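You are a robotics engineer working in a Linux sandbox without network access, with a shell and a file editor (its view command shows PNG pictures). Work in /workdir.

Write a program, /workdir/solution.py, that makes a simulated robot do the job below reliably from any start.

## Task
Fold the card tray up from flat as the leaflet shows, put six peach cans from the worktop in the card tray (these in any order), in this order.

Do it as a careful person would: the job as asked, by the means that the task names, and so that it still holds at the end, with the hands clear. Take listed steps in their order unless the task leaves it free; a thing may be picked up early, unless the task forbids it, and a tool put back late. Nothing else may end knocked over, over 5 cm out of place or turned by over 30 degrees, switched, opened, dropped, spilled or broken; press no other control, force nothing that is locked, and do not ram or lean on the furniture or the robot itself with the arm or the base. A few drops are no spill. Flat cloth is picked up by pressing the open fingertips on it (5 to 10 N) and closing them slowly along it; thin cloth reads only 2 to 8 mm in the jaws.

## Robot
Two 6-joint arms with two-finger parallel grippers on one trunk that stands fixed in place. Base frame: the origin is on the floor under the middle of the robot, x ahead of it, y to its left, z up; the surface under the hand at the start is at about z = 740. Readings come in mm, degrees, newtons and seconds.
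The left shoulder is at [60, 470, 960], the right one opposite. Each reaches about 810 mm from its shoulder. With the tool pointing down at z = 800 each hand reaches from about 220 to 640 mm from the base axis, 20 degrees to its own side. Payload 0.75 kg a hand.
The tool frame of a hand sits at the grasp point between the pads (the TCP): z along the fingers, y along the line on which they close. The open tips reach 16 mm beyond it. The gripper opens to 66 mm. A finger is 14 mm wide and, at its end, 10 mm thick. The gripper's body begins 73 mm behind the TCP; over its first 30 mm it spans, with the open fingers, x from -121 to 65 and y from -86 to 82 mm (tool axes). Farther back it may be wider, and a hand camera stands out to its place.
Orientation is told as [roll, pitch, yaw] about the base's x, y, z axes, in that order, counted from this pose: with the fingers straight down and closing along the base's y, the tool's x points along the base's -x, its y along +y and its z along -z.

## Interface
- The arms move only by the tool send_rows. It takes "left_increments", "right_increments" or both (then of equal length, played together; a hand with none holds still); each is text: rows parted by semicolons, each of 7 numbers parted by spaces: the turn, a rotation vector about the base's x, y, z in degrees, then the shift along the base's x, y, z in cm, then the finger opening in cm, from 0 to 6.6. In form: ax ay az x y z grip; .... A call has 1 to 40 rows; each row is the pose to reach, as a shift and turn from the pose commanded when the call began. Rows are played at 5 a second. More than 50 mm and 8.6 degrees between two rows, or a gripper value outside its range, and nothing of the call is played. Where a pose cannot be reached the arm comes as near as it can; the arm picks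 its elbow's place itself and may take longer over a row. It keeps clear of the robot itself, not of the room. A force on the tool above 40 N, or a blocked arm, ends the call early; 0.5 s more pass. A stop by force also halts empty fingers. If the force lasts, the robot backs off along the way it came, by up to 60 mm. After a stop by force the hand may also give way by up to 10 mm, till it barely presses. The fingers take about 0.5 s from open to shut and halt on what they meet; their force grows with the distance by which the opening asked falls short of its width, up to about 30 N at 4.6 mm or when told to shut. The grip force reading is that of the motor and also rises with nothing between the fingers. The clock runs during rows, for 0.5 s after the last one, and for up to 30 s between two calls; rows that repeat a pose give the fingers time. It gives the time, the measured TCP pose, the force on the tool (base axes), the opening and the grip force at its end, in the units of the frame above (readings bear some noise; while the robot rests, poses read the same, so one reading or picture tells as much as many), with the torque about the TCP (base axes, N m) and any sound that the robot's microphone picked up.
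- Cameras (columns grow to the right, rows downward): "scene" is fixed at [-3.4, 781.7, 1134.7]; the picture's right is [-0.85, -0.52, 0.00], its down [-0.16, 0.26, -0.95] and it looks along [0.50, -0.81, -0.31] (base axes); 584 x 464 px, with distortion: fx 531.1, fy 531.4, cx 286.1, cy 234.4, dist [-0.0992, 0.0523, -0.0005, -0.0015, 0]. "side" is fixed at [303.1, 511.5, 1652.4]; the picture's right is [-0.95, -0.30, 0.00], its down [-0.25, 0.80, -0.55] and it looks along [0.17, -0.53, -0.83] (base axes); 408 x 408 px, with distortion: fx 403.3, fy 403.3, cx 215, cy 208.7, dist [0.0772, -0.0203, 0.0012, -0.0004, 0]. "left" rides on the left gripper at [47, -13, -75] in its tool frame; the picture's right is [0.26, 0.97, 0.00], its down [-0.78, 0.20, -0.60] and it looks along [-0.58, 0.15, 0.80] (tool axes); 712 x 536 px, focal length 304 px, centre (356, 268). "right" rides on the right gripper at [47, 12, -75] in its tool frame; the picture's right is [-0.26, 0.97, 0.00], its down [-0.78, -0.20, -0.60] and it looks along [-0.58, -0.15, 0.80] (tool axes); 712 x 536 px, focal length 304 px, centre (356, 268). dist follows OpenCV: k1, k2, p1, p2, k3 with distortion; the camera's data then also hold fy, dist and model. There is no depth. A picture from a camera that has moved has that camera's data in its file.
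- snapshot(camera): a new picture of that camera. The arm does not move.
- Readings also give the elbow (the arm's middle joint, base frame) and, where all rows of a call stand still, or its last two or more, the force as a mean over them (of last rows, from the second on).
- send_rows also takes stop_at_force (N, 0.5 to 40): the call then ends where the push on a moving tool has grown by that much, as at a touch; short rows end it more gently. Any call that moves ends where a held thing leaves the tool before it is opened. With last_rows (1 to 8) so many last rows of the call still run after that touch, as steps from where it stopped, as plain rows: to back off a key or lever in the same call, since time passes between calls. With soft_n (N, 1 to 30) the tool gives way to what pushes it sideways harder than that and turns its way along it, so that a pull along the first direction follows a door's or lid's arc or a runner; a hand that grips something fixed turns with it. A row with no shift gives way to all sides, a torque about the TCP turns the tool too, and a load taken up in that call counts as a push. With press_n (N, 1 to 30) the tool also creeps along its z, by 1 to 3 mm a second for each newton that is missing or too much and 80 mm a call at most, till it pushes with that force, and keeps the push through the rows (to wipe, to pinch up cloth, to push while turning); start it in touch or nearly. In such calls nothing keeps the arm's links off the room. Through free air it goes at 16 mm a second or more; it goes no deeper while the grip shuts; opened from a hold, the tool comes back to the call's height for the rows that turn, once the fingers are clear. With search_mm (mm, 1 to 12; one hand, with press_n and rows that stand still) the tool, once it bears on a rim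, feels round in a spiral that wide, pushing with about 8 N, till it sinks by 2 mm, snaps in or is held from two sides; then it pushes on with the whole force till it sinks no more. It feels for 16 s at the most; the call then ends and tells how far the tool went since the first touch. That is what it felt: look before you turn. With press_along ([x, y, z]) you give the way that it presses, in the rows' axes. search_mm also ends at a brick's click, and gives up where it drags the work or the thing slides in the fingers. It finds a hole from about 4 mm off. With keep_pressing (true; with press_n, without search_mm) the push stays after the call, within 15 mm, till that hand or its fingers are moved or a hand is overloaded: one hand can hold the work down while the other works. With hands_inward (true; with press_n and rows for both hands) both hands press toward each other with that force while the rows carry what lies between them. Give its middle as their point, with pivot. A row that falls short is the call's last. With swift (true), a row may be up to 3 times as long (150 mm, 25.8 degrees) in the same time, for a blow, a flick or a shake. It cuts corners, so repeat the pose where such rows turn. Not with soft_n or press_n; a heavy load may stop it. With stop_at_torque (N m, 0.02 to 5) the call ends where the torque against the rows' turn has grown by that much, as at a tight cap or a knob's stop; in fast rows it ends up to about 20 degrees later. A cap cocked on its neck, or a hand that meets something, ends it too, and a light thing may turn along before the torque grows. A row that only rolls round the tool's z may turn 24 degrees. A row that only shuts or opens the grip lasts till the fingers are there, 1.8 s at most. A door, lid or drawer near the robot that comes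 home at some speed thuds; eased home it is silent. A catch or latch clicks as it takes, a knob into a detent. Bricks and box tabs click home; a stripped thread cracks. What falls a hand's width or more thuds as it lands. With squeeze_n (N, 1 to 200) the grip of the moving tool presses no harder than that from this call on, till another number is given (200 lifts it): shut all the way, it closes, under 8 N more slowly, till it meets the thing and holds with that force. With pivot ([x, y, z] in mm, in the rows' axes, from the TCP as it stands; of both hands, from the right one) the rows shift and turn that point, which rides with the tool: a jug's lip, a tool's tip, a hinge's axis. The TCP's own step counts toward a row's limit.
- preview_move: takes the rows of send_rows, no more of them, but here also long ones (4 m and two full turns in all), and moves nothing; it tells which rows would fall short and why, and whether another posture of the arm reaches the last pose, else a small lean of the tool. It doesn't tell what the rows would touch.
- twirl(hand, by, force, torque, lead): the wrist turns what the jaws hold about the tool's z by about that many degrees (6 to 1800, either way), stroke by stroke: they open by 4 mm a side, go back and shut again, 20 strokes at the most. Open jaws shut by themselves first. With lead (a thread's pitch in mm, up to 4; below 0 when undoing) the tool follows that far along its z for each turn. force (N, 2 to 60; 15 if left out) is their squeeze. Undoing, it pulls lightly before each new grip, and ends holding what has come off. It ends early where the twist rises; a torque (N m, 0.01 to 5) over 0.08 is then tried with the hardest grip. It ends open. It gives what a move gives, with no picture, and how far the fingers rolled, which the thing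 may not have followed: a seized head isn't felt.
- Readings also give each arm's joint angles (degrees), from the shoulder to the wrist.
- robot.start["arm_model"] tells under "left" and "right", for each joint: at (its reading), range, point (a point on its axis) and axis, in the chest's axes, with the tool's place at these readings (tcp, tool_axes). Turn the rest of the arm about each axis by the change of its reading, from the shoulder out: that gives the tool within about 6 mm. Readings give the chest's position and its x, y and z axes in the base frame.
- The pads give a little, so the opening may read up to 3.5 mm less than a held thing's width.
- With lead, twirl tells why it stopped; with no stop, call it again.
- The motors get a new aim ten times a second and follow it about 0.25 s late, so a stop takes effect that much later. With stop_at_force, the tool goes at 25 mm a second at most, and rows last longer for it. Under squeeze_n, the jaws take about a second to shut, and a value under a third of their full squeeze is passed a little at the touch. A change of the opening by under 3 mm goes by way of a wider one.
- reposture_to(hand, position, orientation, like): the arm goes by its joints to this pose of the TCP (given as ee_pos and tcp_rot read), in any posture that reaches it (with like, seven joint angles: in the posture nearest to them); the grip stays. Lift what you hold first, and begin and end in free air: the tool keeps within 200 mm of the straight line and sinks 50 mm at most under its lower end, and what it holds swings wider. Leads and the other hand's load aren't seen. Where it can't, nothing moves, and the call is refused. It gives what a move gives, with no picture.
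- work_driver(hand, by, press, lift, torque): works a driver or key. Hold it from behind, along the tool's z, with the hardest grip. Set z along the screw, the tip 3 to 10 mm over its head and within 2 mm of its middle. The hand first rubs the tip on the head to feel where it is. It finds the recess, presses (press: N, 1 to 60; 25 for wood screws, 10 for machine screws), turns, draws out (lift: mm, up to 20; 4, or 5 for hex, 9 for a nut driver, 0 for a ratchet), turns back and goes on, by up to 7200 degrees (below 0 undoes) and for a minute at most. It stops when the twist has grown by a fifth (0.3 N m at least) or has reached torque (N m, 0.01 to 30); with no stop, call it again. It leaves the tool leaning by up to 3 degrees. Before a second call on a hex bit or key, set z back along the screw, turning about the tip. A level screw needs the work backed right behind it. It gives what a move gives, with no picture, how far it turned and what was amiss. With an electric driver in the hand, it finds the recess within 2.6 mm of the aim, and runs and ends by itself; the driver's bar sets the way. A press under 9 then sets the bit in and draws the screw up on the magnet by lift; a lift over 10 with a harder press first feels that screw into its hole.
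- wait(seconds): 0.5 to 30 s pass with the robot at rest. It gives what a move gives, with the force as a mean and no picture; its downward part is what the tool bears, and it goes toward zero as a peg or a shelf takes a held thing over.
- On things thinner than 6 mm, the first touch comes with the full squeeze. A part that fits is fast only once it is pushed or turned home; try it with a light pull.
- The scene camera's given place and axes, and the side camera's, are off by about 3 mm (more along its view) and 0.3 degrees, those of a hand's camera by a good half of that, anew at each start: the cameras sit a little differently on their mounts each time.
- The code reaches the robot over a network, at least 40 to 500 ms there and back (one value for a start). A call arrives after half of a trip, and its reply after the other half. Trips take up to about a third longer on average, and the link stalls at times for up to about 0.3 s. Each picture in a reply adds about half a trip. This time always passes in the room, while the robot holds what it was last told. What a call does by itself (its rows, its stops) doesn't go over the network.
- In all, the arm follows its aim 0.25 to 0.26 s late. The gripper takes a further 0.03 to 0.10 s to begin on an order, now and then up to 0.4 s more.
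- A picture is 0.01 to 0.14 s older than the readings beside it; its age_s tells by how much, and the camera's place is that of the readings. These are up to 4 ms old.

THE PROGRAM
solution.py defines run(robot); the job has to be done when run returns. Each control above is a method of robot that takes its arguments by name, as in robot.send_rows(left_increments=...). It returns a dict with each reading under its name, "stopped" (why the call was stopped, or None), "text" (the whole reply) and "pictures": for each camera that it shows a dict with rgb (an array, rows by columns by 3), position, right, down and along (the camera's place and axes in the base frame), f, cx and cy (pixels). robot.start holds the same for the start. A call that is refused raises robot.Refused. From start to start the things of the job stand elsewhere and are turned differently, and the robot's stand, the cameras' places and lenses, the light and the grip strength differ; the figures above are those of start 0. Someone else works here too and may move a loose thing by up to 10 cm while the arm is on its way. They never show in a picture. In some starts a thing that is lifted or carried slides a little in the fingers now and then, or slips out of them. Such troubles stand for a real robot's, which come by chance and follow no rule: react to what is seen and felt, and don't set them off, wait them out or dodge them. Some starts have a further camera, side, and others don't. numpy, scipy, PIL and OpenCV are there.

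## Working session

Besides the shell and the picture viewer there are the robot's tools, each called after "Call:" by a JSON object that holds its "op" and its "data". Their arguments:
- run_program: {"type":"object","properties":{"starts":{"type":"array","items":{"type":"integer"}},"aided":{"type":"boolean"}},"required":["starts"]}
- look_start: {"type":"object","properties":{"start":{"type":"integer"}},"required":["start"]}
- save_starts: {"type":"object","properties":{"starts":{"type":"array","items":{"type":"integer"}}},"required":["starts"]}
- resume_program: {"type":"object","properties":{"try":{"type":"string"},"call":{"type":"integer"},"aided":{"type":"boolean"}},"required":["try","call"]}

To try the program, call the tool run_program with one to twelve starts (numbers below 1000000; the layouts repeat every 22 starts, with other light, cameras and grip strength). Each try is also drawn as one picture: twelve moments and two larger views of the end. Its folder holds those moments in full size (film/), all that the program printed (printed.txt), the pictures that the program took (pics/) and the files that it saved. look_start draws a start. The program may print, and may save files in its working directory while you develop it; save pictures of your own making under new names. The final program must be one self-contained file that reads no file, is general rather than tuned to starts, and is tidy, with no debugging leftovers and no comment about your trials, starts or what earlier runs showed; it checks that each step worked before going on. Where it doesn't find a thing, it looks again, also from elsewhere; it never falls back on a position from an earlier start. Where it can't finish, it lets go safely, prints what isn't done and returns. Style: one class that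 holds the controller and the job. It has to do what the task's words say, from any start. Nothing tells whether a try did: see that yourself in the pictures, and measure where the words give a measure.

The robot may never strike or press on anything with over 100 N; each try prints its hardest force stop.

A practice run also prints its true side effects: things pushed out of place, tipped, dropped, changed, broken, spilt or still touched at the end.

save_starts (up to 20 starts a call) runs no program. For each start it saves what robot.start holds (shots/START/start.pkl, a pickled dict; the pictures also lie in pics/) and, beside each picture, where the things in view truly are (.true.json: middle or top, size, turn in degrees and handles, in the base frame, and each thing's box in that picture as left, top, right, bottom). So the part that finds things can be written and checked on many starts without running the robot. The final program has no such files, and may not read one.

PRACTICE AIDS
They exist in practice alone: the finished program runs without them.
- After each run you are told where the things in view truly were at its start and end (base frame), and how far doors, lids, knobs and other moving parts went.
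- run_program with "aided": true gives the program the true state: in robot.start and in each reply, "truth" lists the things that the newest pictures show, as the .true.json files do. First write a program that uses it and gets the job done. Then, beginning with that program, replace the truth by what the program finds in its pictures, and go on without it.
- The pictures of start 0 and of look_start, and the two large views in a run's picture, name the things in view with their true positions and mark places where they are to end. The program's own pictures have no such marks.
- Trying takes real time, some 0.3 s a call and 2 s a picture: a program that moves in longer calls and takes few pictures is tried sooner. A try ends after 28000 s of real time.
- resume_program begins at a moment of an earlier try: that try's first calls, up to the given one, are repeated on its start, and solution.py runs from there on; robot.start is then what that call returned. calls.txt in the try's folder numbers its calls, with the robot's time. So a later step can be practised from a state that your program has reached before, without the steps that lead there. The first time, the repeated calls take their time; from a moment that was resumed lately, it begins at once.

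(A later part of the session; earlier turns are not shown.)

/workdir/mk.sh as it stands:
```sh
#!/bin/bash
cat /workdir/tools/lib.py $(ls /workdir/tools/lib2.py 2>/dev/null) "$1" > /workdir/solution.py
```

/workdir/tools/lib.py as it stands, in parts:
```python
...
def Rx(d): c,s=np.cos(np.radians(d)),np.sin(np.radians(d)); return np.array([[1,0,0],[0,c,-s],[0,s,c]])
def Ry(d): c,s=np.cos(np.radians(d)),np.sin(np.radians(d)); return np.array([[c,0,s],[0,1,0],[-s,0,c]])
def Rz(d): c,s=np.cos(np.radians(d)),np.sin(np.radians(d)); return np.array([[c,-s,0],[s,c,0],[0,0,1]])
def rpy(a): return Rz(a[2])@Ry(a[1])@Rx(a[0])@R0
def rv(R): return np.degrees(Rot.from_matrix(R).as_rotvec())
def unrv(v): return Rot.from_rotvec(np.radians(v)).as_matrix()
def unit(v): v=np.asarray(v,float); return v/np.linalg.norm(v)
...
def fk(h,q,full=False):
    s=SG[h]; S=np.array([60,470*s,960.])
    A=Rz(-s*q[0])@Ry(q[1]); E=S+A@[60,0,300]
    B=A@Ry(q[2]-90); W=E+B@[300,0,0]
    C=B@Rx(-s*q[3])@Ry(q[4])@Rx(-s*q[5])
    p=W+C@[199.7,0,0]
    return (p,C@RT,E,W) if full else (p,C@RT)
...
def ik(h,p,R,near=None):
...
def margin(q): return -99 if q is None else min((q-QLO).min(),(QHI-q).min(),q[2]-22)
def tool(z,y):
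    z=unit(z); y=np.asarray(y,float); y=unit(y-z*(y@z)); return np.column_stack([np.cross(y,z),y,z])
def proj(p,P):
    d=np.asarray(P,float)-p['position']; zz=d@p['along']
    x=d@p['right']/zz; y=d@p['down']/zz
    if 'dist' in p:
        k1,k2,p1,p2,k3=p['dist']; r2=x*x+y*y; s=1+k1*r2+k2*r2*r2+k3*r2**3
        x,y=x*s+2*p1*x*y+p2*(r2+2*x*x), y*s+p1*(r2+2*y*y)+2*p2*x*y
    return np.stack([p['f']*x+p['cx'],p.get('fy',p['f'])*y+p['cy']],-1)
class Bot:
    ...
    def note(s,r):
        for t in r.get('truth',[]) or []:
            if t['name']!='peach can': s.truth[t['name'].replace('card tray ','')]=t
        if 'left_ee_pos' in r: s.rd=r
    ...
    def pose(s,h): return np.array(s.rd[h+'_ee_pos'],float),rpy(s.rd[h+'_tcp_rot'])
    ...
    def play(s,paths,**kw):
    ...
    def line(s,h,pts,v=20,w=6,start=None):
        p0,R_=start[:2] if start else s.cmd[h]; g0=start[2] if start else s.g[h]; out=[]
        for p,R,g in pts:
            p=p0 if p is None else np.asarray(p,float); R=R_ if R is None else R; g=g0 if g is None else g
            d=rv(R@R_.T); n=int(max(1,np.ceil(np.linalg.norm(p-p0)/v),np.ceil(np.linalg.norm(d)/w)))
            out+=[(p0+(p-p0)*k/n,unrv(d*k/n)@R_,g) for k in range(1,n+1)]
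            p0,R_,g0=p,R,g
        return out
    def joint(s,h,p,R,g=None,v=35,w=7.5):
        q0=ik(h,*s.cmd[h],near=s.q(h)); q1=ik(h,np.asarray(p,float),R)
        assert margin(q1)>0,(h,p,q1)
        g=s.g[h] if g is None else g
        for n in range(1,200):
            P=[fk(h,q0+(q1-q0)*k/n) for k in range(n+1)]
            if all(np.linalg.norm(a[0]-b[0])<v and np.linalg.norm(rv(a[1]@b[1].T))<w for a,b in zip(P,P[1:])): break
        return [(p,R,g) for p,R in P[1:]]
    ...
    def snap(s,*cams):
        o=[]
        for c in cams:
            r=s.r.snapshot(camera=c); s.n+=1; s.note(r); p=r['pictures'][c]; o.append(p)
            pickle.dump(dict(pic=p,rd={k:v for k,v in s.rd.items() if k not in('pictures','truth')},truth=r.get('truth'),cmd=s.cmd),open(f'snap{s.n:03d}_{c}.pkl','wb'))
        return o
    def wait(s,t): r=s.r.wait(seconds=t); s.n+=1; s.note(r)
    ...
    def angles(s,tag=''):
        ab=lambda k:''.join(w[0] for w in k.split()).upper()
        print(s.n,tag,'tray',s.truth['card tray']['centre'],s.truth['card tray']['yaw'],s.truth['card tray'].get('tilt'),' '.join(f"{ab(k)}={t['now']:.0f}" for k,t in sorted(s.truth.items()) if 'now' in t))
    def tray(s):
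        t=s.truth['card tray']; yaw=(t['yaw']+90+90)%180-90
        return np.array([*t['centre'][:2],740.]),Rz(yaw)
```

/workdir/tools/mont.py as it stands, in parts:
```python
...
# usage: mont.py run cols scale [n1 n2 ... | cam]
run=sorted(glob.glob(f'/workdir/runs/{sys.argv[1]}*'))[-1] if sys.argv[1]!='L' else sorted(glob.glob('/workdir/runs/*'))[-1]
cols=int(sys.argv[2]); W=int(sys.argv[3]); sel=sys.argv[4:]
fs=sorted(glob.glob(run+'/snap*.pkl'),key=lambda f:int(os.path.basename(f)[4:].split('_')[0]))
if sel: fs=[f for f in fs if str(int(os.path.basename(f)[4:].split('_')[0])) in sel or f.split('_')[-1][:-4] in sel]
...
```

```bash
cd /workdir; cat > tools/plot.py <<'E'
import numpy as np,cv2
def plot(series,W=620,H=200,title=''):
    im=np.full((H,W,3),255,np.uint8); lo=min(np.nanmin(s) for s in series); hi=max(np.nanmax(s) for s in series)+1e-6
    y=lambda v:int(H-8-(v-lo)/(hi-lo)*(H-24))
    if lo<0<hi: cv2.line(im,(0,y(0)),(W,y(0)),(200,200,200))
    for s,c in zip(series,[(200,0,0),(0,0,220),(0,150,0),(0,0,0),(200,0,200),(0,180,180)]):
        p=np.array([(int(5+i*(W-10)/(len(s)-1)),y(v)) for i,v in enumerate(s)]); cv2.polylines(im,[p],False,c)
        for q in p: cv2.circle(im,tuple(map(int,q)),1,c,-1)
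    cv2.putText(im,f'{title} {lo:.2f}..{hi:.2f}',(4,12),0,.45,(0,0,0)); return im
E
python3 - <<'E'
import sys,glob; sys.path.insert(0,'tools')
from lib import *
from plot import *
L=pickle.load(open(sorted(glob.glob('runs/*/id.pkl'))[-1],'rb'))
rows=[]
for j in range(6):
    r=[]
    for h,sl in [('left',slice(0,150)),('right',slice(150,300))]:
        c=np.array([l[2][h][0][j] for l in L])[sl]; q=np.array([ik(h,*l[2][h][2],near=l[2][h][1])[j] for l in L])[sl]
        r.append(plot([c-c[0],q-c[0]],W=900,H=180,title=f'{h} j{j}'))
    rows.append(np.hstack(r))
cv2.imwrite('v/a.png',np.vstack(rows))
E
```

```text
(no output)
```

View /workdir/v/a.png

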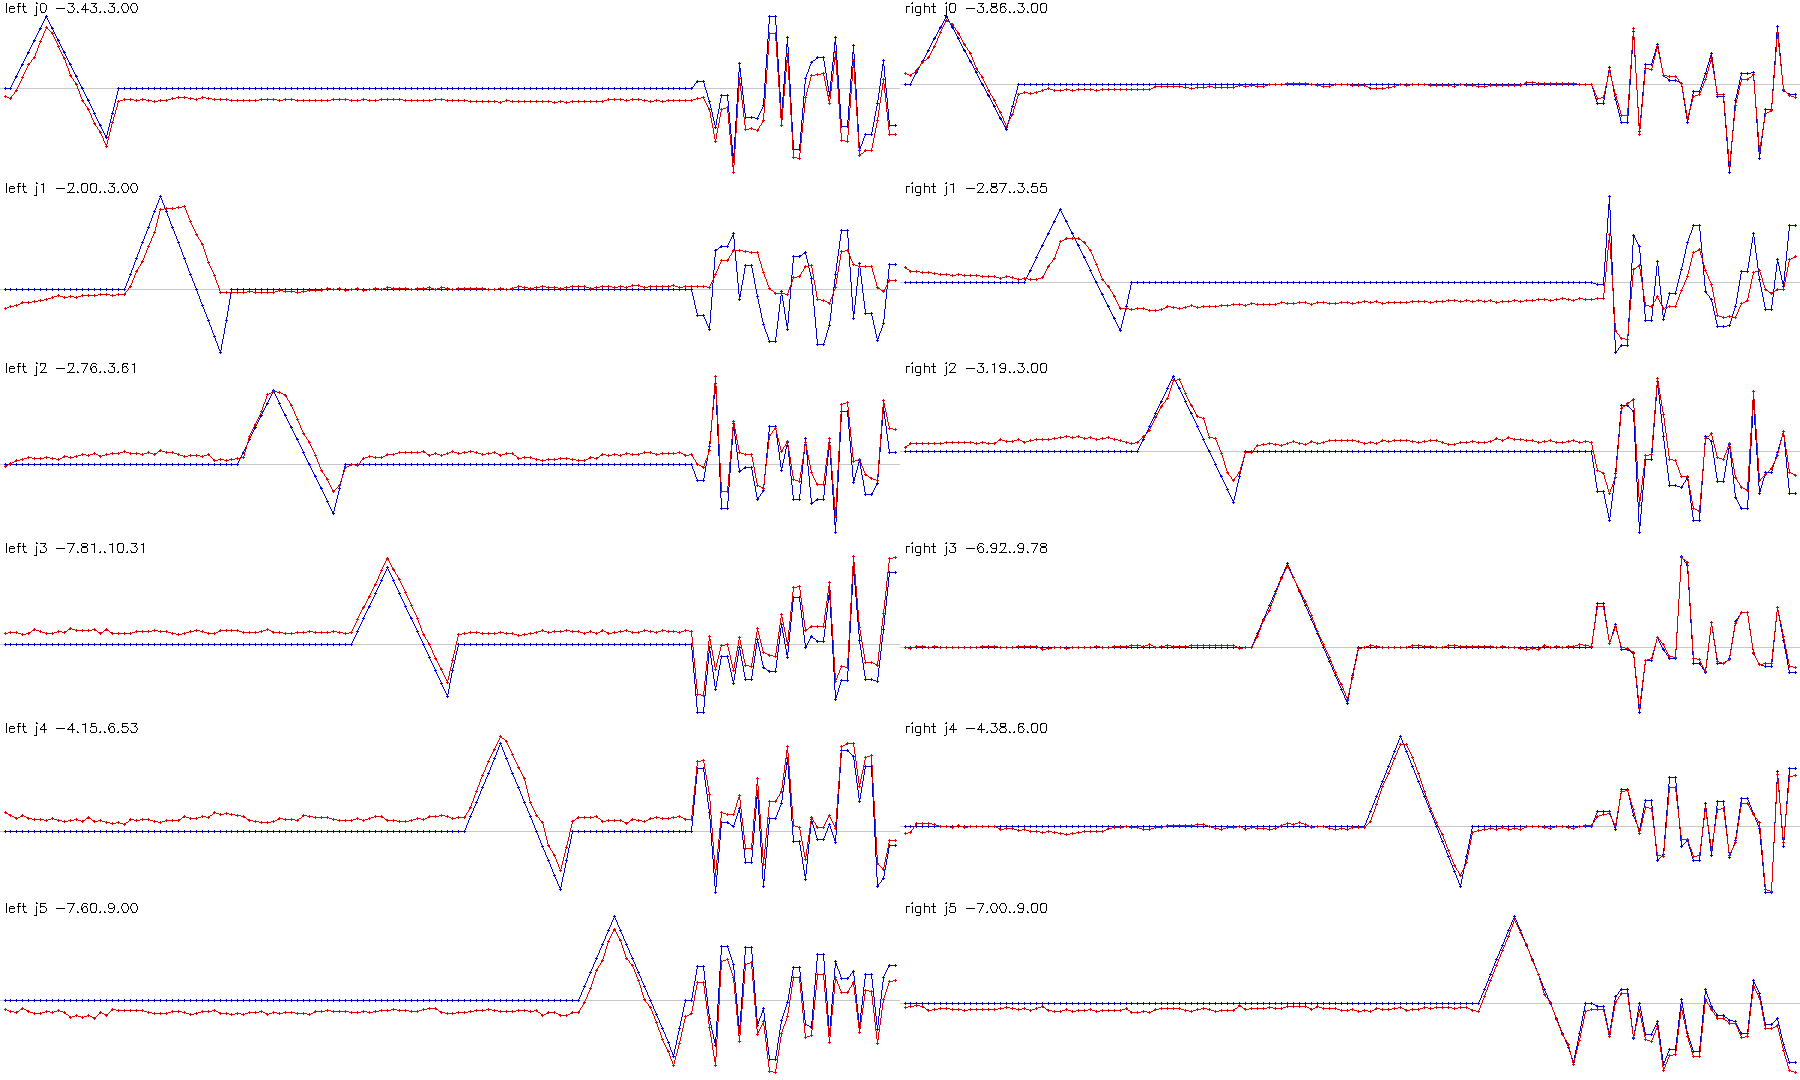

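```bash
cd /workdir; cat > tools/idfit.py <<'E'
import sys,glob; sys.path.insert(0,'tools')
from lib import *
from scipy.optimize import least_squares
L=pickle.load(open('runs/007_start14/id.pkl','rb'))
np.set_printoptions(precision=3)
def axes(h,q):
    s=SG[h]; S=np.array([60,470*s,960.]); A=Rz(-s*q[0])@Ry(q[1]); E=S+A@[60,0,300]; B=A@Ry(q[2]-90); W=E+B@[300,0,0]
    B2=B@Rx(-s*q[3]); C=B2@Ry(q[4])@Rx(-s*q[5])
    return [(S,np.array([0,0,-s])),(S,A[:,1]),(E,A[:,1]),(W,-s*B[:,0]),(W,B2[:,1]),(W,-s*C[:,0])],S,E,W,C
def grav(h,q):
    ax,S,E,W,C=axes(h,q); G=np.zeros((6,3))
    for k,(pt,last) in enumerate([(E,2),(W,3),(W+C[:,0]*100,6)]):
        for j in range(last): G[j,k]=np.cross(pt-ax[j][0],[0,0,-1e-3])@ax[j][1]
    return G
for h in SG:
    Qc=np.array([l[2][h][0] for l in L]); Qm=np.array([ik(h,*l[2][h][2],near=l[2][h][1]) for l in L]); t=np.array([l[1] for l in L])
    G=np.array([grav(h,q) for q in Qm]); Pc=[fk(h,q) for q in Qc]
    def f(x,ret=False):
        C=np.array([ik(h,p+x[:3],R@unrv(x[3:6]),near=q) for (p,R),q in zip(Pc,Qc)])
        sag=(G@np.array([1,1,1.]))*x[12:18]; band=x[6:12]
        e=C+sag-np.vstack([Qm[:1],Qm[:-1]]); dt=np.r_[1,np.diff(t)][:,None]
        pred=C+sag-np.clip(e,-band,band)*np.exp(-dt*x[18:24])
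        return (pred-Qm)[1:] if ret else np.r_[(pred-Qm)[1:].ravel(),x[12:18]*.02]
    r=least_squares(f,np.r_[np.zeros(6),.2,1,.4,.2,.3,.2,np.zeros(6),np.zeros(6)+.02],loss='soft_l1',f_scale=.1)
    print(h,'init',r.x[:6],'band',r.x[6:12],'sag',r.x[12:18],'creep',r.x[18:],'res',f(r.x,1).std(0),'meanG',G.sum(2).mean(0))
E
python3 tools/idfit.py
```

```text
left init [-0.389  0.682  8.853  0.947 -0.757 -0.016] band [0.134 1.044 0.404 0.32  0.342 0.48 ] sag [0.    1.283 0.595 5.761 4.998 0.   ] creep [0.014 0.021 0.109 0.462 0.275 0.48 ] res [0.074 0.087 0.11  0.149 0.144 0.188] meanG [ 0.     0.994  0.565  0.007  0.015 -0.   ]
right init [ 0.129 -0.221  8.883 -0.958 -0.783  0.039] band [0.225 1.169 0.583 0.411 0.453 0.243] sag [-0.     1.288  0.58   4.054  0.174  0.   ] creep [0.131 0.026 0.25  0.446 0.229 0.139] res [0.083 0.087 0.142 0.145 0.143 0.197] meanG [ 0.     0.996  0.567  0.007  0.015 -0.   ]
```

```bash
cd /workdir; python3 - <<'E'
import sys; sys.path.insert(0,'tools')
from lib import *
ims=[]
for h in SG:
  row=[]
  for s in range(8):
    d=pickle.load(open(f'shots/{s}/start.pkl','rb')); pic=d['pictures'][h]
    p=np.array(d[h+'_ee_pos']); R=rpy(d[h+'_tcp_rot']); g=d[h+'_grip_width']
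    Cn=np.column_stack([pic['right'],pic['down'],pic['along']])
    if s<4: print(h,R.T@(pic['position']-p),rv(R.T@Cn),pic['f'],g)
    im=(255*(pic['rgb'][...,::-1]/255.)**.5).astype(np.uint8); col=[]
    for sd in(1,-1):
        u=proj(pic,p+R@[0,sd*g/2,16]); c=np.round(u).astype(int)
        cr=cv2.resize(cv2.getRectSubPix(im,(50,50),tuple(u-.5)),None,fx=4,fy=4,interpolation=cv2.INTER_CUBIC)
        for x in(-7,0,7):
          for z in (16,11):
            v=(proj(pic,p+R@[x,sd*g/2,z])-u)*4+100; cv2.circle(cr,tuple(np.round(v).astype(int)),2,(0,255,0),-1)
        col.append(cr)
    row.append(np.vstack(col))
  ims.append(np.hstack(row))
cv2.imwrite('v/a.png',np.vstack(ims))
E
```

```text
left [ 47.1 -12.5 -75.8] [-31.2 -23.9  72.5] 303.9 65.7
left [ 47.2 -12.5 -75.8] [-31.  -24.1  72.4] 303.9 66.1
left [ 47.  -12.6 -75.7] [-31.1 -24.   72.4] 303.9 66.0
left [ 47.2 -12.7 -76.1] [-31.2 -24.   72.4] 303.9 65.8
right [ 46.3  11.2 -75.7] [-25.7 -33.3 100.8] 303.9 65.8
right [ 48.1  11.5 -76.1] [-25.5 -33.4 100.8] 303.9 65.9
right [ 47.3  11.  -76.1] [-25.6 -33.4 100.7] 303.9 66.0
right [ 45.7  12.4 -76. ] [-25.7 -33.4 100.8] 303.9 65.9
```

View /workdir/v/a.png

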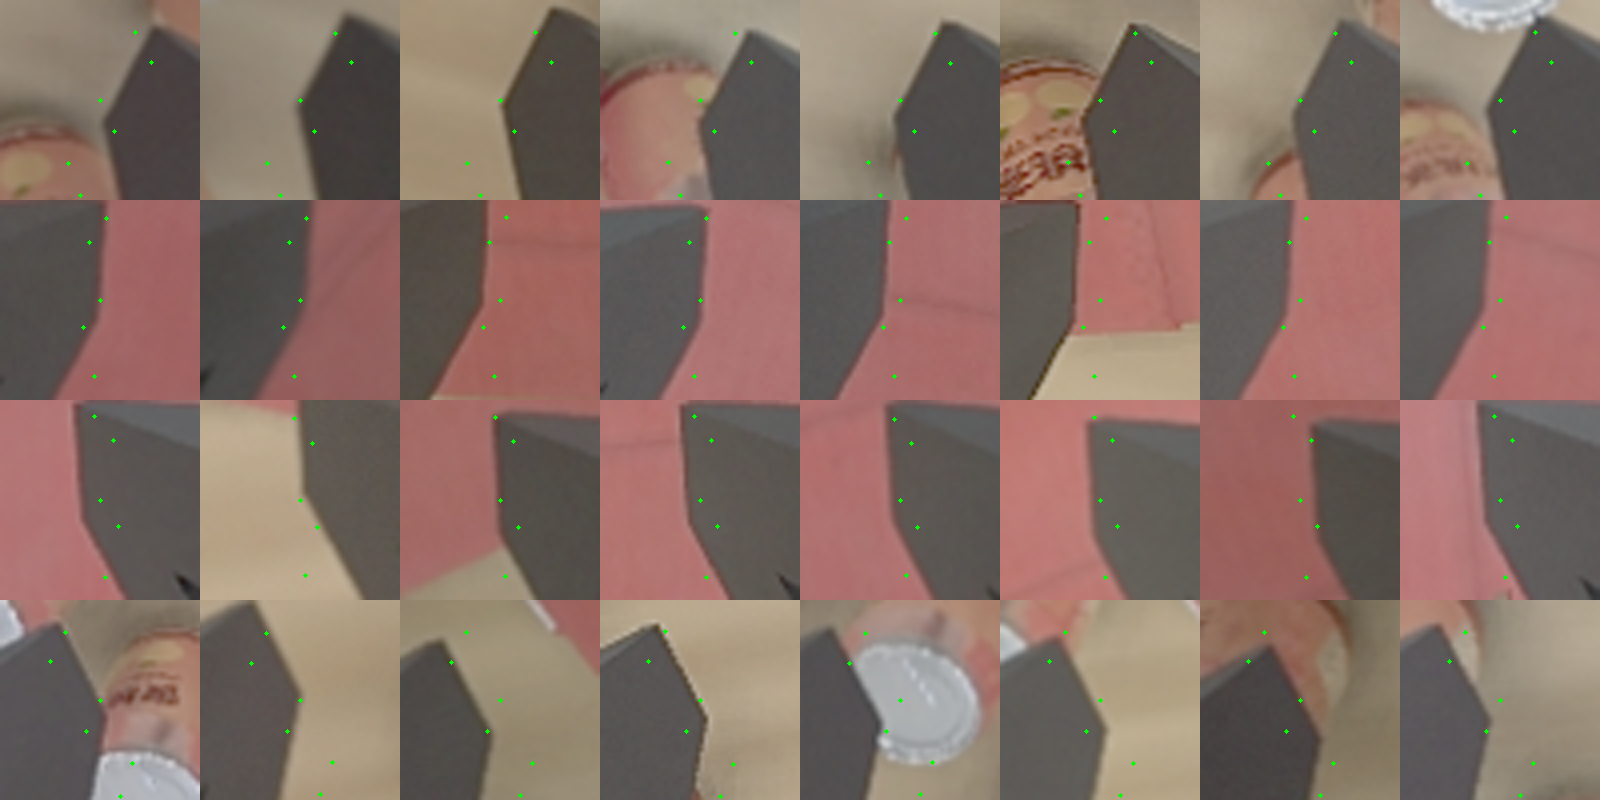

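```bash
cd /workdir; cat > tools/cal.py <<'E'
import sys; sys.path.insert(0,'tools')
from lib import *
from scipy.optimize import least_squares
D=pickle.load(open('v/fits.pkl','rb')); out={}
for st,DD in [(14,D[:44]),(9,D[44:])]:
    def f(x):
        r=[]
        for i,(rd,pic,(o,T),F,cmd) in enumerate(DD):
            if not F or F['sd'][:3].max()>2.5: continue
            h=['left','right'][i//22]; y=x[9*(i//22):]
            p=np.array(rd[h+'_ee_pos']); R=rpy(rd[h+'_tcp_rot']); q=ik(h,p,R,np.delete(rd[h+'_joint angles'],2))
            Cn=np.column_stack([pic['right'],pic['down'],pic['along']]); cl=R.T@(pic['position']-p); Cl=R.T@Cn
            p,R=fk(h,q+y[:6]); T=T@Rz(x[20]); o=o+[x[18],x[19],0]
            r+=list((T.T@(p+R@(cl+y[6:9])-o)-F['c'])/np.hypot(.5,F['sd'][:3]))+list(rv(T.T@R@Cl@F['C'].T)/np.hypot(.2,F['sd'][3:]))
        return np.r_[r,x/np.r_[[2]*6,[1.2]*3,[2]*6,[1.2]*3,.4,.4,.3]]
    s=least_squares(f,np.zeros(21),loss='soft_l1'); np.set_printoptions(precision=2); print(st,s.x,s.fun.std(),DD[0][2][0])
    out[st]={'left':s.x[:9],'right':s.x[9:18]}
pickle.dump(out,open('v/cal.pkl','wb'))
E
python3 tools/cal.py
cat > tools/lib2.py <<'E'
BAND=np.array([.17,1.1,.42,.1,.25,.1]); SAG=np.array([0,1.285,.59,4.5,2.5,0])
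def sag(h,q):
    s=SG[h]; A=Rz(-s*q[0])@Ry(q[1]); B=A@Ry(q[2]-90); B2=B@Rx(-s*q[3]); e=A@[60,0,300]; w=B@[300,0,0]; t=B2@Ry(q[4])@[100,0,0]
    m=lambda r,a:np.cross(r,[0,0,-1e-3])@a
    return SAG*[0,m(3*e+2*w+t,A[:,1]),m(2*w+t,A[:,1]),m(t,-s*B[:,0]),m(t,B2[:,1]),0]
TIPX=3.
def tcp(tip,R,g=0,side=0): return np.asarray(tip,float)-R@[TIPX,side*g/2,16]
class Bot2(Bot):
    def __init__(s,robot,start,state=None):
        Bot.__init__(s,robot,state); s.cal=pickle.load(open('/workdir/v/cal.pkl','rb'))[start]
        s.dir={h:np.zeros(6) for h in SG}; s.aim={}
        if state: st=pickle.load(open(state,'rb')); s.dir=st['dir']; s.aim=st['aim']
        else:
            for h in SG:
                p=[320,230*SG[h],960]; a=[0,0,-20*SG[h]]
                s.note(robot.reposture_to(hand=h,position=p,orientation=a)); s.n+=1; s.cmd[h]=(np.array(p,float),rpy(a)); s.aim[h]=s.true(h)
    def save(s,name=None):
        pickle.dump(dict(cmd=s.cmd,g=s.g,truth=s.truth,n=s.n,dir=s.dir,aim=s.aim),open(f'state{s.n}.pkl','wb')); print('STATE',s.n,name or '')
    def qm(s,h): return ik(h,*s.pose(h),near=s.q(h))
    def true(s,h): return fk(h,s.qm(h)+s.cal[h][:6])
    def ff(s,h,P):
        q=s.qm(h); ref=q.copy(); out=[]; d=s.dir[h].copy(); Q=[]
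        for p,R,g in P:
            qt=ik(h,p,R,near=q); assert margin(qt)>0,(h,p,qt); q=qt-s.cal[h][:6]; Q.append(q)
        for q,(p,R,g) in zip(Q,P):
            d=np.clip(d+(q-ref)/(.08*np.ones(6)),-1,1); ref=q
            out.append((*fk(h,q+BAND*d-sag(h,q)),g))
        s.dir[h]=d; s.aim[h]=P[-1][:2]
        # split rows that got too long
        res=[]; last=(*s.cmd[h],s.g[h])
        for o in out:
            res.append(o); last=o
        return res
    def go(s,paths,**kw): return s.play({h:s.ff(h,P) for h,P in paths.items()},**kw)
    def ln(s,h,pts,v=20,w=5,start=None): return s.line(h,pts,v,w,start or (*s.aim[h],s.g[h]))
    def jt(s,h,p,R,g=None,start=None):
        c=s.cmd[h]; s.cmd[h]=(start or s.aim[h])[:2]; P=s.joint(h,p,R,g,v=25,w=6); s.cmd[h]=c; return P
    def to(s,h,p=None,R=None,g=None,v=20,w=5,hold=0,**kw):
        P=s.ln(h,[(p,R,g)],v,w); return s.go({h:P+[P[-1]]*hold},**kw)
    def st(s,h,tag='',side=0):
        p,R=s.true(h); o,T=s.tray(); g=s.rd[h+'_grip_width']
        print(f'{s.n} {tag} {h[0]} tip',T.T@(p+R@[TIPX,side*g/2,16]-o),'aim-p',T.T@(s.aim[h][0]-p),'dR',rv(s.aim[h][1]@R.T),'F',T.T@s.F(h),'g',g)
E
cat > exp/e5.py <<'E'
def run(robot):
    b=Bot2(robot,9); o,T=b.tray()
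    P=lambda x,y,z: o+T@[x,y,z]
    Rr=tool(T@[0.25,0.45,-1],T@[0,1,0]); Rl=tool(T@[-0.05,-0.6,-1],T@[1,0,-0.12])
    pr=tcp(P(50,-60,3),Rr); pl=tcp(P(140,70,0),Rl,66,1)
    b.go({'right':b.jt('right',pr+[0,0,100],Rr,0),'left':b.jt('left',pl+[0,0,100],Rl,66)})
    for dz in [30,10,4,0,-4,-8]:
        b.to('right',pr+[0,0,dz],v=10); b.st('right',f'dz{dz}')
    for dz in [30,10,4,1,-1,-3]:
        b.to('left',pl+[0,0,dz],v=10); b.st('left',f'dz{dz}',1)
    b.snap('left'); b.angles(); b.save()
    for x in [134,128,122]:
        b.to('left',tcp(P(x,70,-1),Rl,66,1),v=3); b.st('left',f'x{x}',1)
    b.snap('left'); b.angles(); b.save()
    for x,z in [(121,4),(120,10),(118,16),(112,26)]:
        b.to('left',tcp(P(x,70,z),Rl,66,1),v=3); b.st('left',f'z{z}',1); b.snap('left'); b.angles()
E
./mk.sh exp/e5.py
```

```text
14 [-0.22 -0.1   0.06  1.53 -0.86  0.21  1.93 -0.28  0.31  0.02 -0.72  0.59  1.16 -1.3  -0.7   0.04  1.04  0.21  2.54 -0.18  0.32] 0.8433561282351171 [407.  50. 740.]
9 [ 0.14 -0.12  0.4  -0.94  0.99 -1.35 -1.79 -0.19  3.91 -0.77 -0.28  0.3   2.04  1.21  3.22  0.19 -1.43  0.56 -4.05  0.96  0.01] 0.9061088607415854 [405. -49. 740.]
```

Call:
{"op": "run_program", "data": {"starts": [9], "aided": true}}

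```text
start 9: the program ran to its end; ended at 28 s after 28 calls; force stops 0; side effects: can tray is still touched; picture: runs/008_start9/film.png
truly, at the start (base frame, mm): card tray middle [405.0, -49.0, 741.0], turned -80.0 degrees; peach can middle [563.0, 243.0, 785.0], turned -9.0 degrees; card tray inside top [409.0, -48.0, 743.0], turned -80.0 degrees; peach can middle [401.0, -318.0, 785.0], turned -46.0 degrees; peach can middle [326.0, 300.0, 785.0], turned -140.0 degrees; peach can middle [573.0, -323.0, 785.0], turned -133.0 degrees; peach can middle [415.0, 282.0, 785.0], turned -85.0 degrees; peach can middle [303.0, -346.0, 785.0], turned -117.0 degrees; card tray right front ear middle [330.0, -209.0, 741.0], turned to 0.0 degrees (shut 90.0, open 0.0); card tray right outer wall middle [430.0, -187.0, 741.0], turned to 0.0 degrees (shut 90.0, open 0.0); card tray right wall top middle [435.0, -216.0, 741.0], turned to 0.0 degrees (shut 90.0, open 0.0); card tray right inner wall middle [440.0, -245.0, 741.0], turned to 0.0 degrees (shut 90.0, open 0.0); card tray front wall middle [304.0, -67.0, 741.0], turned to 0.0 degrees (shut 90.0, open 0.0); card tray right back ear middle [531.0, -173.0, 741.0], turned to 0.0 degrees (shut 90.0, open 0.0); card tray left wall top middle [375.0, 118.0, 741.0], turned to 0.0 degrees (shut 90.0, open 0.0); card tray left inner wall middle [370.0, 147.0, 741.0], turned to 0.0 degrees (shut 90.0, open 0.0)
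truly, at the end (base frame, mm): card tray middle [405.0, -48.0, 741.0], turned -78.0 degrees; peach can middle [563.0, 243.0, 785.0], turned -9.0 degrees; card tray inside top [409.0, -47.0, 743.0], turned -78.0 degrees; peach can middle [401.0, -318.0, 785.0], turned -46.0 degrees; peach can middle [326.0, 300.0, 785.0], turned -140.0 degrees; peach can middle [573.0, -323.0, 785.0], turned -133.0 degrees; peach can middle [415.0, 282.0, 785.0], turned -85.0 degrees; peach can middle [303.0, -346.0, 785.0], turned -117.0 degrees; card tray back wall middle [506.0, -27.0, 742.0], turned to 1.0 degrees (shut 90.0, open 0.0); card tray left back ear middle [475.0, 114.0, 742.0], turned to 0.0 degrees (shut 90.0, open 0.0); card tray right outer wall middle [435.0, -185.0, 741.0], turned to 0.0 degrees (shut 90.0, open 0.0); card tray right back ear middle [535.0, -168.0, 742.0], turned to 0.0 degrees (shut 90.0, open 0.0); card tray left outer wall middle [376.0, 89.0, 742.0], turned to 0.0 degrees (shut 90.0, open 0.0); card tray right wall top middle [441.0, -214.0, 742.0], turned to -0.0 degrees (shut 90.0, open 0.0); card tray left wall top middle [370.0, 118.0, 742.0], turned to -0.0 degrees (shut 90.0, open 0.0); card tray right inner wall middle [447.0, -243.0, 742.0], turned to -0.0 degrees (shut 90.0, open 0.0)
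truly, parts that move: card tray right front ear turns from 90 (shut) to 0 (open) degrees: 0 at the start, 0 to 0 on the way, 0 at the end; card tray right outer wall turns from 90 (shut) to 0 (open) degrees: 0 at the start, 0 to 0 on the way, 0 at the end; card tray right wall top turns from 90 (shut) to 0 (open) degrees: 0 at the start, 0 to 0 on the way, -0 at the end; card tray right inner wall turns from 90 (shut) to 0 (open) degrees: 0 at the start, 0 to 0 on the way, -0 at the end; card tray front wall turns from 90 (shut) to 0 (open) degrees: 0 at the start, 0 to 0 on the way, -0 at the end; card tray right back ear turns from 90 (shut) to 0 (open) degrees: 0 at the start, 0 to 0 on the way, 0 at the end; card tray left wall top turns from 90 (shut) to 0 (open) degrees: 0 at the start, 0 to 0 on the way, -0 at the end; card tray left inner wall turns from 90 (shut) to 0 (open) degrees: 0 at the start, 0 to 0 on the way, 0 at the end
13.4] aim-p [ 0.   0.8 -0.3] dR [-0.1 -0.2  0.3] F [-4.8 -3.7  2.7] g 0.1
6 dz4 r tip [ 50.4 -60.4   7.6] aim-p [-0.4  0.5 -0.6] dR [-0.1 -0.1  0.3] F [-5.3 -3.6  2.5] g 0.1
7 dz0 r tip [ 50.5 -60.3   6.7] aim-p [-1.6 -0.4 -3.7] dR [-0.3  0.   0.3] F [-6.  -3.4  4. ] g 0.1
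8 dz-4 r tip [ 51.3 -59.2   5.6] aim-p [-4.4 -2.1 -6.5] dR [-0.8  0.9  0. ] F [-0.3 -0.9  7.8] g 0.1
9 dz-8 r tip [ 51.3 -59.4   5.3] aim-p [ -4.3  -1.9 -10.2] dR [-0.7  1.1  0.1] F [-0.7 -0.1 10.8] g 0.1
10 dz30 l tip [136.4  69.2  30.9] aim-p [ 0.2 -0.7 -0.9] dR [ 0.1 -0.1 -0.1] F [-0.3  2.1  2.2] g 65.9
11 dz10 l tip [137.8  68.3  13.3] aim-p [-1.   0.3 -3.1] dR [ 0.1  0.3 -0. ] F [-4.8  4.8  1.8] g 65.9
12 dz4 l tip [137.7  67.7   8.1] aim-p [-1.   0.8 -3.9] dR [ 0.1  0.3 -0. ] F [-4.8  5.5  2.1] g 65.9
13 dz1 l tip [137.8  67.6   4.2] aim-p [-1.1  0.8 -3. ] dR [0.2 0.4 0. ] F [-4.9  4.7  2.2] g 65.9
14 dz-1 l tip [138.   67.5   3. ] aim-p [-1.2  1.  -3.8] dR [0.2 0.4 0. ] F [-3.9  5.1  1.8] g 65.9
15 dz-3 l tip [137.9  67.1   2.1] aim-p [-1.4  1.3 -4.9] dR [0.3 0.4 0. ] F [-6.1  7.3  5.8] g 65.4
16  tray [408.0, -47.0, 741.0] -80.0 0 BW=0 FW=-0 LBE=0 LFE=0 LIW=0 LOW=0 LWT=-0 RBE=0 RFE=0 RIW=-0 ROW=0 RWT=-0
STATE 16 
17 x134 l tip [134.2  69.3   2.4] aim-p [-3.3 -0.8 -3. ] dR [ 0.1  0.6 -0. ] F [ 6.4 -6.8 -2. ] g 65.9
18 x128 l tip [130.4  69.5   2.3] aim-p [-5.5 -0.7 -3. ] dR [ 0.2  0.6 -0.4] F [ 7.4 -4.5 -1.6] g 65.9
19 x122 l tip [124.8  70.2   2.3] aim-p [-5.9 -1.6 -3. ] dR [ 0.3  0.7 -0.4] F [ 8.2 -6.7 -2.6] g 65.9
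20  tray [408.0, -47.0, 741.0] -80.0 0 BW=0 FW=-0 LBE=0 LFE=0 LIW=0 LOW=0 LWT=-0 RBE=0 RFE=0 RIW=-0 ROW=0 RWT=-0
STATE 20 
21 z4 l tip [126.4  67.9   2.8] aim-p [-4.2 -2.8  1.2] dR [-0.2  0.1 -0.2] F [ 6.2 -3.3 -3. ] g 65.9
22  tray [406.0, -48.0, 741.0] -78.0 0 BW=0 FW=-0 LBE=0 LFE=0 LIW=0 LOW=0 LWT=-0 RBE=0 RFE=0 RIW=-0 ROW=0 RWT=-0
23 z10 l tip [125.4  68.4   5.5] aim-p [-4.2 -3.2  4.5] dR [-0.4  0.  -0.2] F [ 8.8 -6.3 -5.3] g 65.9
24  tray [406.0, -48.0, 741.0] -78.0 0 BW=3 FW=-0 LBE=0 LFE=0 LIW=0 LOW=0 LWT=-0 RBE=0 RFE=0 RIW=-0 ROW=0 RWT=-0
25 z16 l tip [119.5  66.4  14.5] aim-p [ 0.6 -1.6  1.5] dR [-0.3 -0.   0.2] F [ 4.8 -5.8 -4. ] g 65.9
26  tray [405.0, -48.0, 741.0] -78.0 0 BW=1 FW=-0 LBE=0 LFE=0 LIW=0 LOW=0 LWT=-0 RBE=0 RFE=0 RIW=-0 ROW=0 RWT=-0
27 z26 l tip [113.5  66.5  24.2] aim-p [ 0.5 -1.5  1.7] dR [-0.3 -0.2  0.2] F [ 5.4 -5.9 -4.2] g 65.9
28  tray [405.0, -48.0, 741.0] -78.0 0 BW=1 FW=-0 LBE=0 LFE=0 LIW=0 LOW=0 LWT=-0 RBE=0 RFE=0 RIW=-0 ROW=0 RWT=-0
```

```bash
cd /workdir; cat > tools/crop.py <<'E'
import sys,glob,pickle,cv2,numpy as np,os
# crop.py run cols x0 y0 w h zoom sel...
run=sorted(glob.glob(f'/workdir/runs/{sys.argv[1]}*'))[-1] if sys.argv[1]!='L' else sorted(glob.glob('/workdir/runs/*'))[-1]
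cols,x0,y0,w,h=map(int,sys.argv[2:7]); z=float(sys.argv[7]); sel=sys.argv[8:]
fs=sorted(glob.glob(run+'/snap*.pkl'),key=lambda f:int(os.path.basename(f)[4:].split('_')[0]))
if sel: fs=[f for f in fs if str(int(os.path.basename(f)[4:].split('_')[0])) in sel or f.split('_')[-1][:-4] in sel]
ims=[]
for f in fs:
    im=pickle.load(open(f,'rb'))['pic']['rgb'][y0:y0+h,x0:x0+w,::-1]
    im=cv2.resize((255*(im/255.)**0.65).astype(np.uint8),None,fx=z,fy=z,interpolation=cv2.INTER_CUBIC)
    cv2.putText(im,os.path.basename(f)[4:-4],(4,16),0,.55,(0,255,255),2); ims.append(im)
while len(ims)%cols: ims.append(ims[0]*0)
cv2.imwrite('/workdir/v/a.png',np.vstack([np.hstack(ims[i:i+cols]) for i in range(0,len(ims),cols)]))
E
python3 tools/crop.py L 3 400 160 140 120 3
```

```text
(no output)
```

View /workdir/v/a.png

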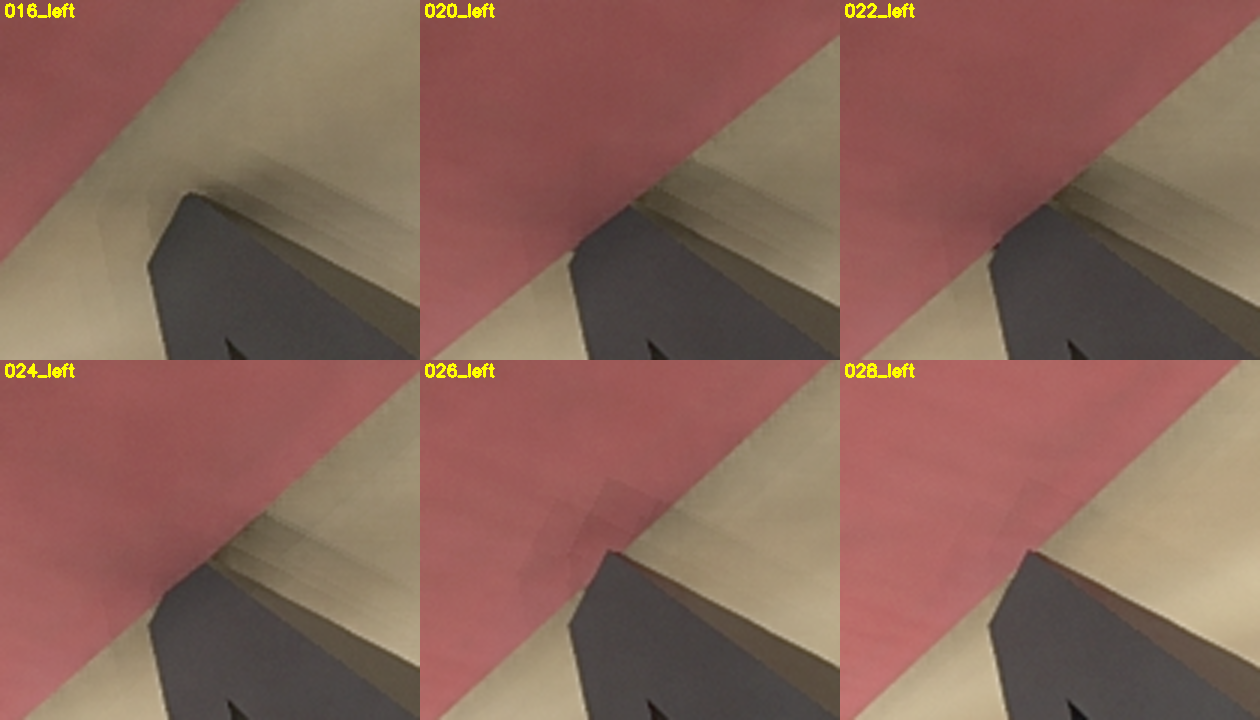

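```bash
cd /workdir; cat > exp/e6.py <<'E'
def run(robot):
    b=Bot2(robot,9,'/workdir/runs/008_start9/state20.pkl'); o,T=b.tray(); o=o+[-4,1,0]
    P=lambda x,y,z: o+T@[x,y,z]
    Rl=b.aim['left'][1]
    b.to('right',b.aim['right'][0]+[0,0,-8]); b.st('right')
    for x,z in [(118,0),(116,5),(114,10),(112,16),(108,26),(100,38),(90,46),(80,50)]:
        b.to('left',tcp(P(x,70,z),Rl,66,1),v=3); b.st('left',f'z{z}',1); b.snap('left'); b.angles()
    b.save()
    b.to('left',tcp(P(110,70,50),Rl,66,1),v=5); b.snap('left'); b.angles(); b.wait(5); b.snap('scene'); b.angles()
E
./mk.sh exp/e6.py
```

```text
(no output)
```

Call:
{"op": "resume_program", "data": {"try": "008_start9", "call": 20, "aided": true}}

```text
start 9: the program ran to its end; ended at 42 s after 21 calls; force stops 0; side effects: can tray is still touched; picture: runs/009_start9/film.png
truly, at the start (base frame, mm): card tray middle [405.0, -49.0, 741.0], turned -80.0 degrees; peach can middle [563.0, 243.0, 785.0], turned -9.0 degrees; card tray inside top [409.0, -48.0, 743.0], turned -80.0 degrees; peach can middle [401.0, -318.0, 785.0], turned -46.0 degrees; peach can middle [326.0, 300.0, 785.0], turned -140.0 degrees; peach can middle [573.0, -323.0, 785.0], turned -133.0 degrees; peach can middle [415.0, 282.0, 785.0], turned -85.0 degrees; peach can middle [303.0, -346.0, 785.0], turned -117.0 degrees; card tray right front ear middle [330.0, -209.0, 741.0], turned to 0.0 degrees (shut 90.0, open 0.0); card tray right outer wall middle [430.0, -187.0, 741.0], turned to 0.0 degrees (shut 90.0, open 0.0); card tray right wall top middle [435.0, -216.0, 741.0], turned to 0.0 degrees (shut 90.0, open 0.0); card tray right inner wall middle [440.0, -245.0, 741.0], turned to 0.0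 degrees (shut 90.0, open 0.0); card tray front wall middle [304.0, -67.0, 741.0], turned to 0.0 degrees (shut 90.0, open 0.0); card tray right back ear middle [531.0, -173.0, 741.0], turned to 0.0 degrees (shut 90.0, open 0.0); card tray left wall top middle [375.0, 118.0, 741.0], turned to 0.0 degrees (shut 90.0, open 0.0); card tray left inner wall middle [370.0, 147.0, 741.0], turned to 0.0 degrees (shut 90.0, open 0.0)
truly, at the end (base frame, mm): card tray middle [407.0, -47.0, 741.0], turned -76.0 degrees; peach can middle [563.0, 243.0, 785.0], turned -9.0 degrees; card tray inside top [411.0, -46.0, 743.0], turned -76.0 degrees; peach can middle [401.0, -318.0, 785.0], turned -46.0 degrees; peach can middle [326.0, 300.0, 785.0], turned -140.0 degrees; peach can middle [573.0, -323.0, 785.0], turned -133.0 degrees; peach can middle [415.0, 282.0, 785.0], turned -85.0 degrees; peach can middle [303.0, -346.0, 785.0], turned -117.0 degrees; card tray back wall middle [507.0, -22.0, 741.0], turned to 0.0 degrees (shut 90.0, open 0.0); card tray right back ear middle [540.0, -163.0, 742.0], turned to 0.0 degrees (shut 90.0, open 0.0); card tray right outer wall middle [440.0, -183.0, 742.0], turned to 0.0 degrees (shut 90.0, open 0.0); card tray left back ear middle [472.0, 117.0, 742.0], turned to 0.0 degrees (shut 90.0, open 0.0); card tray right wall top middle [448.0, -212.0, 742.0], turned to -0.0 degrees (shut 90.0, open 0.0); card tray left outer wall middle [374.0, 89.0, 742.0], turned to 0.1 degrees (shut 90.0, open 0.0); card tray right inner wall middle [455.0, -240.0, 742.0], turned to -0.0 degrees (shut 90.0, open 0.0); card tray left wall top middle [367.0, 118.0, 742.0], turned to 0.0 degrees (shut 90.0, open 0.0)
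truly, parts that move: card tray right front ear turns from 90 (shut) to 0 (open) degrees: 0 at the start, 0 to 0 on the way, 0 at the end; card tray right outer wall turns from 90 (shut) to 0 (open) degrees: 0 at the start, 0 to 0 on the way, 0 at the end; card tray right wall top turns from 90 (shut) to 0 (open) degrees: 0 at the start, 0 to 0 on the way, -0 at the end; card tray right inner wall turns from 90 (shut) to 0 (open) degrees: 0 at the start, 0 to 0 on the way, -0 at the end; card tray front wall turns from 90 (shut) to 0 (open) degrees: 0 at the start, 0 to 0 on the way, 0 at the end; card tray right back ear turns from 90 (shut) to 0 (open) degrees: 0 at the start, 0 to 0 on the way, 0 at the end; card tray left wall top turns from 90 (shut) to 0 (open) degrees: 0 at the start, 0 to 0 on the way, 0 at the end; card tray left inner wall turns from 90 (shut) to 0 (open) degrees: 0 at the start, 0 to 0 on the way, 0 at the end
21  r tip [ 51.  -60.6   4.5] aim-p [ -5.2  -2.4 -17.4] dR [-1.   1.2 -0. ] F [-13.1  -8.2  21.3] g 0.3
22 z0 l tip [126.2  67.7   3. ] aim-p [-8.2 -1.8 -2.6] dR [-0.1  0.7 -0.6] F [ 9.5 -7.  -3.1] g 65.9
23  tray [407.0, -47.0, 741.0] -77.0 0 BW=0 FW=-0 LBE=0 LFE=0 LIW=0 LOW=0 LWT=0 RBE=0 RFE=0 RIW=-0 ROW=0 RWT=-0
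24 z5 l tip [121.2  66.4   5.4] aim-p [-3.  -1.9 -0.3] dR [-0.1  0.2 -0.1] F [ 5.9 -5.6 -3.2] g 65.9
25  tray [406.0, -48.0, 741.0] -76.0 0 BW=0 FW=-0 LBE=0 LFE=0 LIW=0 LOW=0 LWT=0 RBE=0 RFE=0 RIW=-0 ROW=0 RWT=-0
26 z10 l tip [115.9  65.3   8.4] aim-p [ 0.2 -0.8  1.5] dR [-0.1 -0.2  0.1] F [ 4.9 -5.6 -4.1] g 65.9
27  tray [406.0, -48.0, 741.0] -76.0 0 BW=0 FW=-0 LBE=0 LFE=0 LIW=0 LOW=0 LWT=0 RBE=0 RFE=0 RIW=-0 ROW=0 RWT=-0
28 z16 l tip [113.6  65.   13.7] aim-p [ 0.2 -1.3  2.2] dR [-0.2 -0.3  0.2] F [ 5.  -5.6 -2.8] g 65.9
29  tray [406.0, -47.0, 741.0] -76.0 0 BW=0 FW=-0 LBE=0 LFE=0 LIW=0 LOW=0 LWT=0 RBE=0 RFE=0 RIW=-0 ROW=0 RWT=-0
30 z26 l tip [107.8  64.5  24.1] aim-p [ 1.  -0.2  1.8] dR [-0.  -0.2 -0. ] F [ 5.1 -7.2 -3.8] g 65.9
31  tray [407.0, -47.0, 741.0] -76.0 0 BW=0 FW=-0 LBE=0 LFE=0 LIW=0 LOW=0 LWT=0 RBE=0 RFE=0 RIW=-0 ROW=0 RWT=-0
32 z38 l tip [98.5 66.1 35. ] aim-p [ 2.3 -1.3  2.8] dR [-0.1 -0.4  0.2] F [ 5.5 -6.5 -3.7] g 65.9
33  tray [407.0, -47.0, 741.0] -76.0 0 BW=0 FW=-0 LBE=0 LFE=0 LIW=0 LOW=0 LWT=0 RBE=0 RFE=0 RIW=-0 ROW=0 RWT=-0
34 z46 l tip [91.1 67.1 45.1] aim-p [-0.1 -1.7  0.9] dR [-0.   0.   0.2] F [ 4.5 -5.6 -2.8] g 65.9
35  tray [407.0, -47.0, 741.0] -76.0 0 BW=0 FW=-0 LBE=0 LFE=0 LIW=0 LOW=0 LWT=0 RBE=0 RFE=0 RIW=-0 ROW=0 RWT=-0
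36 z50 l tip [80.6 66.2 49.7] aim-p [0.4 0.  0.2] dR [-0.1 -0.1  0. ] F [ 4.8 -6.7 -3.9] g 65.9
37  tray [407.0, -47.0, 741.0] -76.0 0 BW=0 FW=-0 LBE=0 LFE=0 LIW=0 LOW=0 LWT=0 RBE=0 RFE=0 RIW=-0 ROW=0 RWT=-0
STATE 37 
39  tray [407.0, -47.0, 741.0] -76.0 0 BW=0 FW=-0 LBE=0 LFE=0 LIW=0 LOW=0 LWT=0 RBE=0 RFE=0 RIW=-0 ROW=0 RWT=-0
41  tray [407.0, -47.0, 741.0] -76.0 0 BW=0 FW=-0 LBE=0 LFE=0 LIW=0 LOW=0 LWT=0 RBE=0 RFE=0 RIW=-0 ROW=0 RWT=-0
```

```bash
cd /workdir; cat > tools/cal2.py <<'E'
import sys; sys.path.insert(0,'tools')
from lib import *
exec(open('tools/lib2.py').read())
D=pickle.load(open('v/fits.pkl','rb')); np.set_printoptions(precision=2)
def jac(h,q):
    p,R=fk(h,q); return np.array([np.r_[fk(h,q+d)[0]-p,rv(fk(h,q+d)[1]@R.T)]*100 for d in np.eye(6)*.01]).T
def sk(v): return np.array([[0,-v[2],v[1]],[v[2],0,-v[0]],[-v[1],v[0],0]])
blocks=[]
for blk in range(4):
    h=['left','right'][blk%2]; rows=[]
    for rd,pic,(o,T),F,cmd in D[blk*22:blk*22+22]:
        if not F or F['sd'][:3].max()>2.: continue
        p=np.array(rd[h+'_ee_pos']); R=rpy(rd[h+'_tcp_rot']); q=ik(h,p,R,np.delete(rd[h+'_joint angles'],2))
        Cn=np.column_stack([pic['right'],pic['down'],pic['along']]); c=pic['position']
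        y=np.r_[o+T@F['c']-c,rv(T@F['C']@Cn.T)]; J=jac(h,q); J[:3]+=-sk(c-p)@np.radians(J[3:])
        _,_,E,W=fk(h,q,True); S=np.array([60,470*SG[h],960]); z=np.zeros(3)
        f={'off':J*1.5,'mount':np.block([[R*1.2,0*R],[0*R,R*.2]]),'slope':J*(q-[40,25,95,0,50,0])*[.02,.02,.02,.01,.01,.01],
           'grav':J*sag(h,q)*.3,'len':np.array([np.r_[unit(E-S),z],np.r_[unit(W-E),z]]).T*1.5,'base':np.block([[np.eye(3)*2,-sk(c-S)[:,:2]*np.radians(.3)],[0*R,np.eye(3)[:,:2]*.3]]),
           'sin':np.hstack([J*np.sin(np.radians(q)),J*np.cos(np.radians(q))])*.7,
           'lag':J*np.tanh((ik(h,*cmd[h],q)-q)*4)*.1,
           'tray':np.array([[.4,0,0,0,0,0],[0,.4,0,0,0,0],np.r_[np.radians(np.cross([0,0,1],c-o)),0,0,1]*.3]).T}
        rows.append((y,f,np.r_[np.hypot(.35,F['sd'][:3]),np.hypot(.1,F['sd'][3:])]))
    blocks.append(rows)
for m in ['','slope','grav','len','base','sin','lag','slope grav','slope len','slope base','slope grav len base','sin len base']:
    ev=[];loo=[]
    for rows in blocks:
        A=np.vstack([np.hstack([f[k] for k in ['off','mount','tray']+m.split()]) for y,f,s in rows]); y=np.concatenate([r[0] for r in rows]); s=np.concatenate([r[2] for r in rows])
        K=A@A.T+np.diag(s*s); Ki=np.linalg.inv(K); ev.append(-.5*y@Ki@y-.5*np.linalg.slogdet(K)[1]); a=Ki@y
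        loo+=[np.linalg.solve(Ki[i:i+6,i:i+6],a[i:i+6]) for i in range(0,len(y),6) if s[i:i+3].max()<.8]
    print(f'{m:22s}',np.array(ev),round(sum(ev)),np.sqrt(np.mean(np.square(loo),0)))
E
python3 tools/cal2.py
```

```text
                       [ 0.54 49.56 48.91 46.21] 145 [0.54 0.93 0.55 0.09 0.12 0.1 ]
slope                  [-1.97 46.35 46.17 35.27] 126 [0.59 0.76 0.49 0.09 0.17 0.1 ]
grav                   [ 3.1  51.49 49.45 45.27] 149 [0.54 0.95 0.5  0.09 0.15 0.09]
len                    [12.42 61.01 49.24 44.9 ] 168 [0.74 0.75 0.49 0.09 0.12 0.07]
base                   [36.19 69.56 62.16 56.06] 224 [0.45 0.43 0.46 0.06 0.07 0.05]
sin                    [-3.63 44.1  44.47 32.91] 118 [0.58 0.79 0.53 0.08 0.18 0.11]
lag                    [ 2.37 47.35 47.54 40.99] 138 [0.53 1.01 0.52 0.1  0.13 0.1 ]
slope grav             [-2.04 46.17 45.89 35.01] 125 [0.6  0.76 0.5  0.09 0.17 0.1 ]
slope len              [ 9.72 51.94 47.58 34.77] 144 [0.63 0.61 0.51 0.1  0.15 0.08]
slope base             [25.05 58.94 53.89 44.38] 182 [0.35 0.42 0.44 0.07 0.07 0.07]
slope grav len base    [25.27 58.95 53.26 43.77] 181 [0.34 0.4  0.46 0.06 0.07 0.07]
sin len base           [23.4  56.97 51.82 40.85] 173 [0.33 0.42 0.47 0.06 0.07 0.07]
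```

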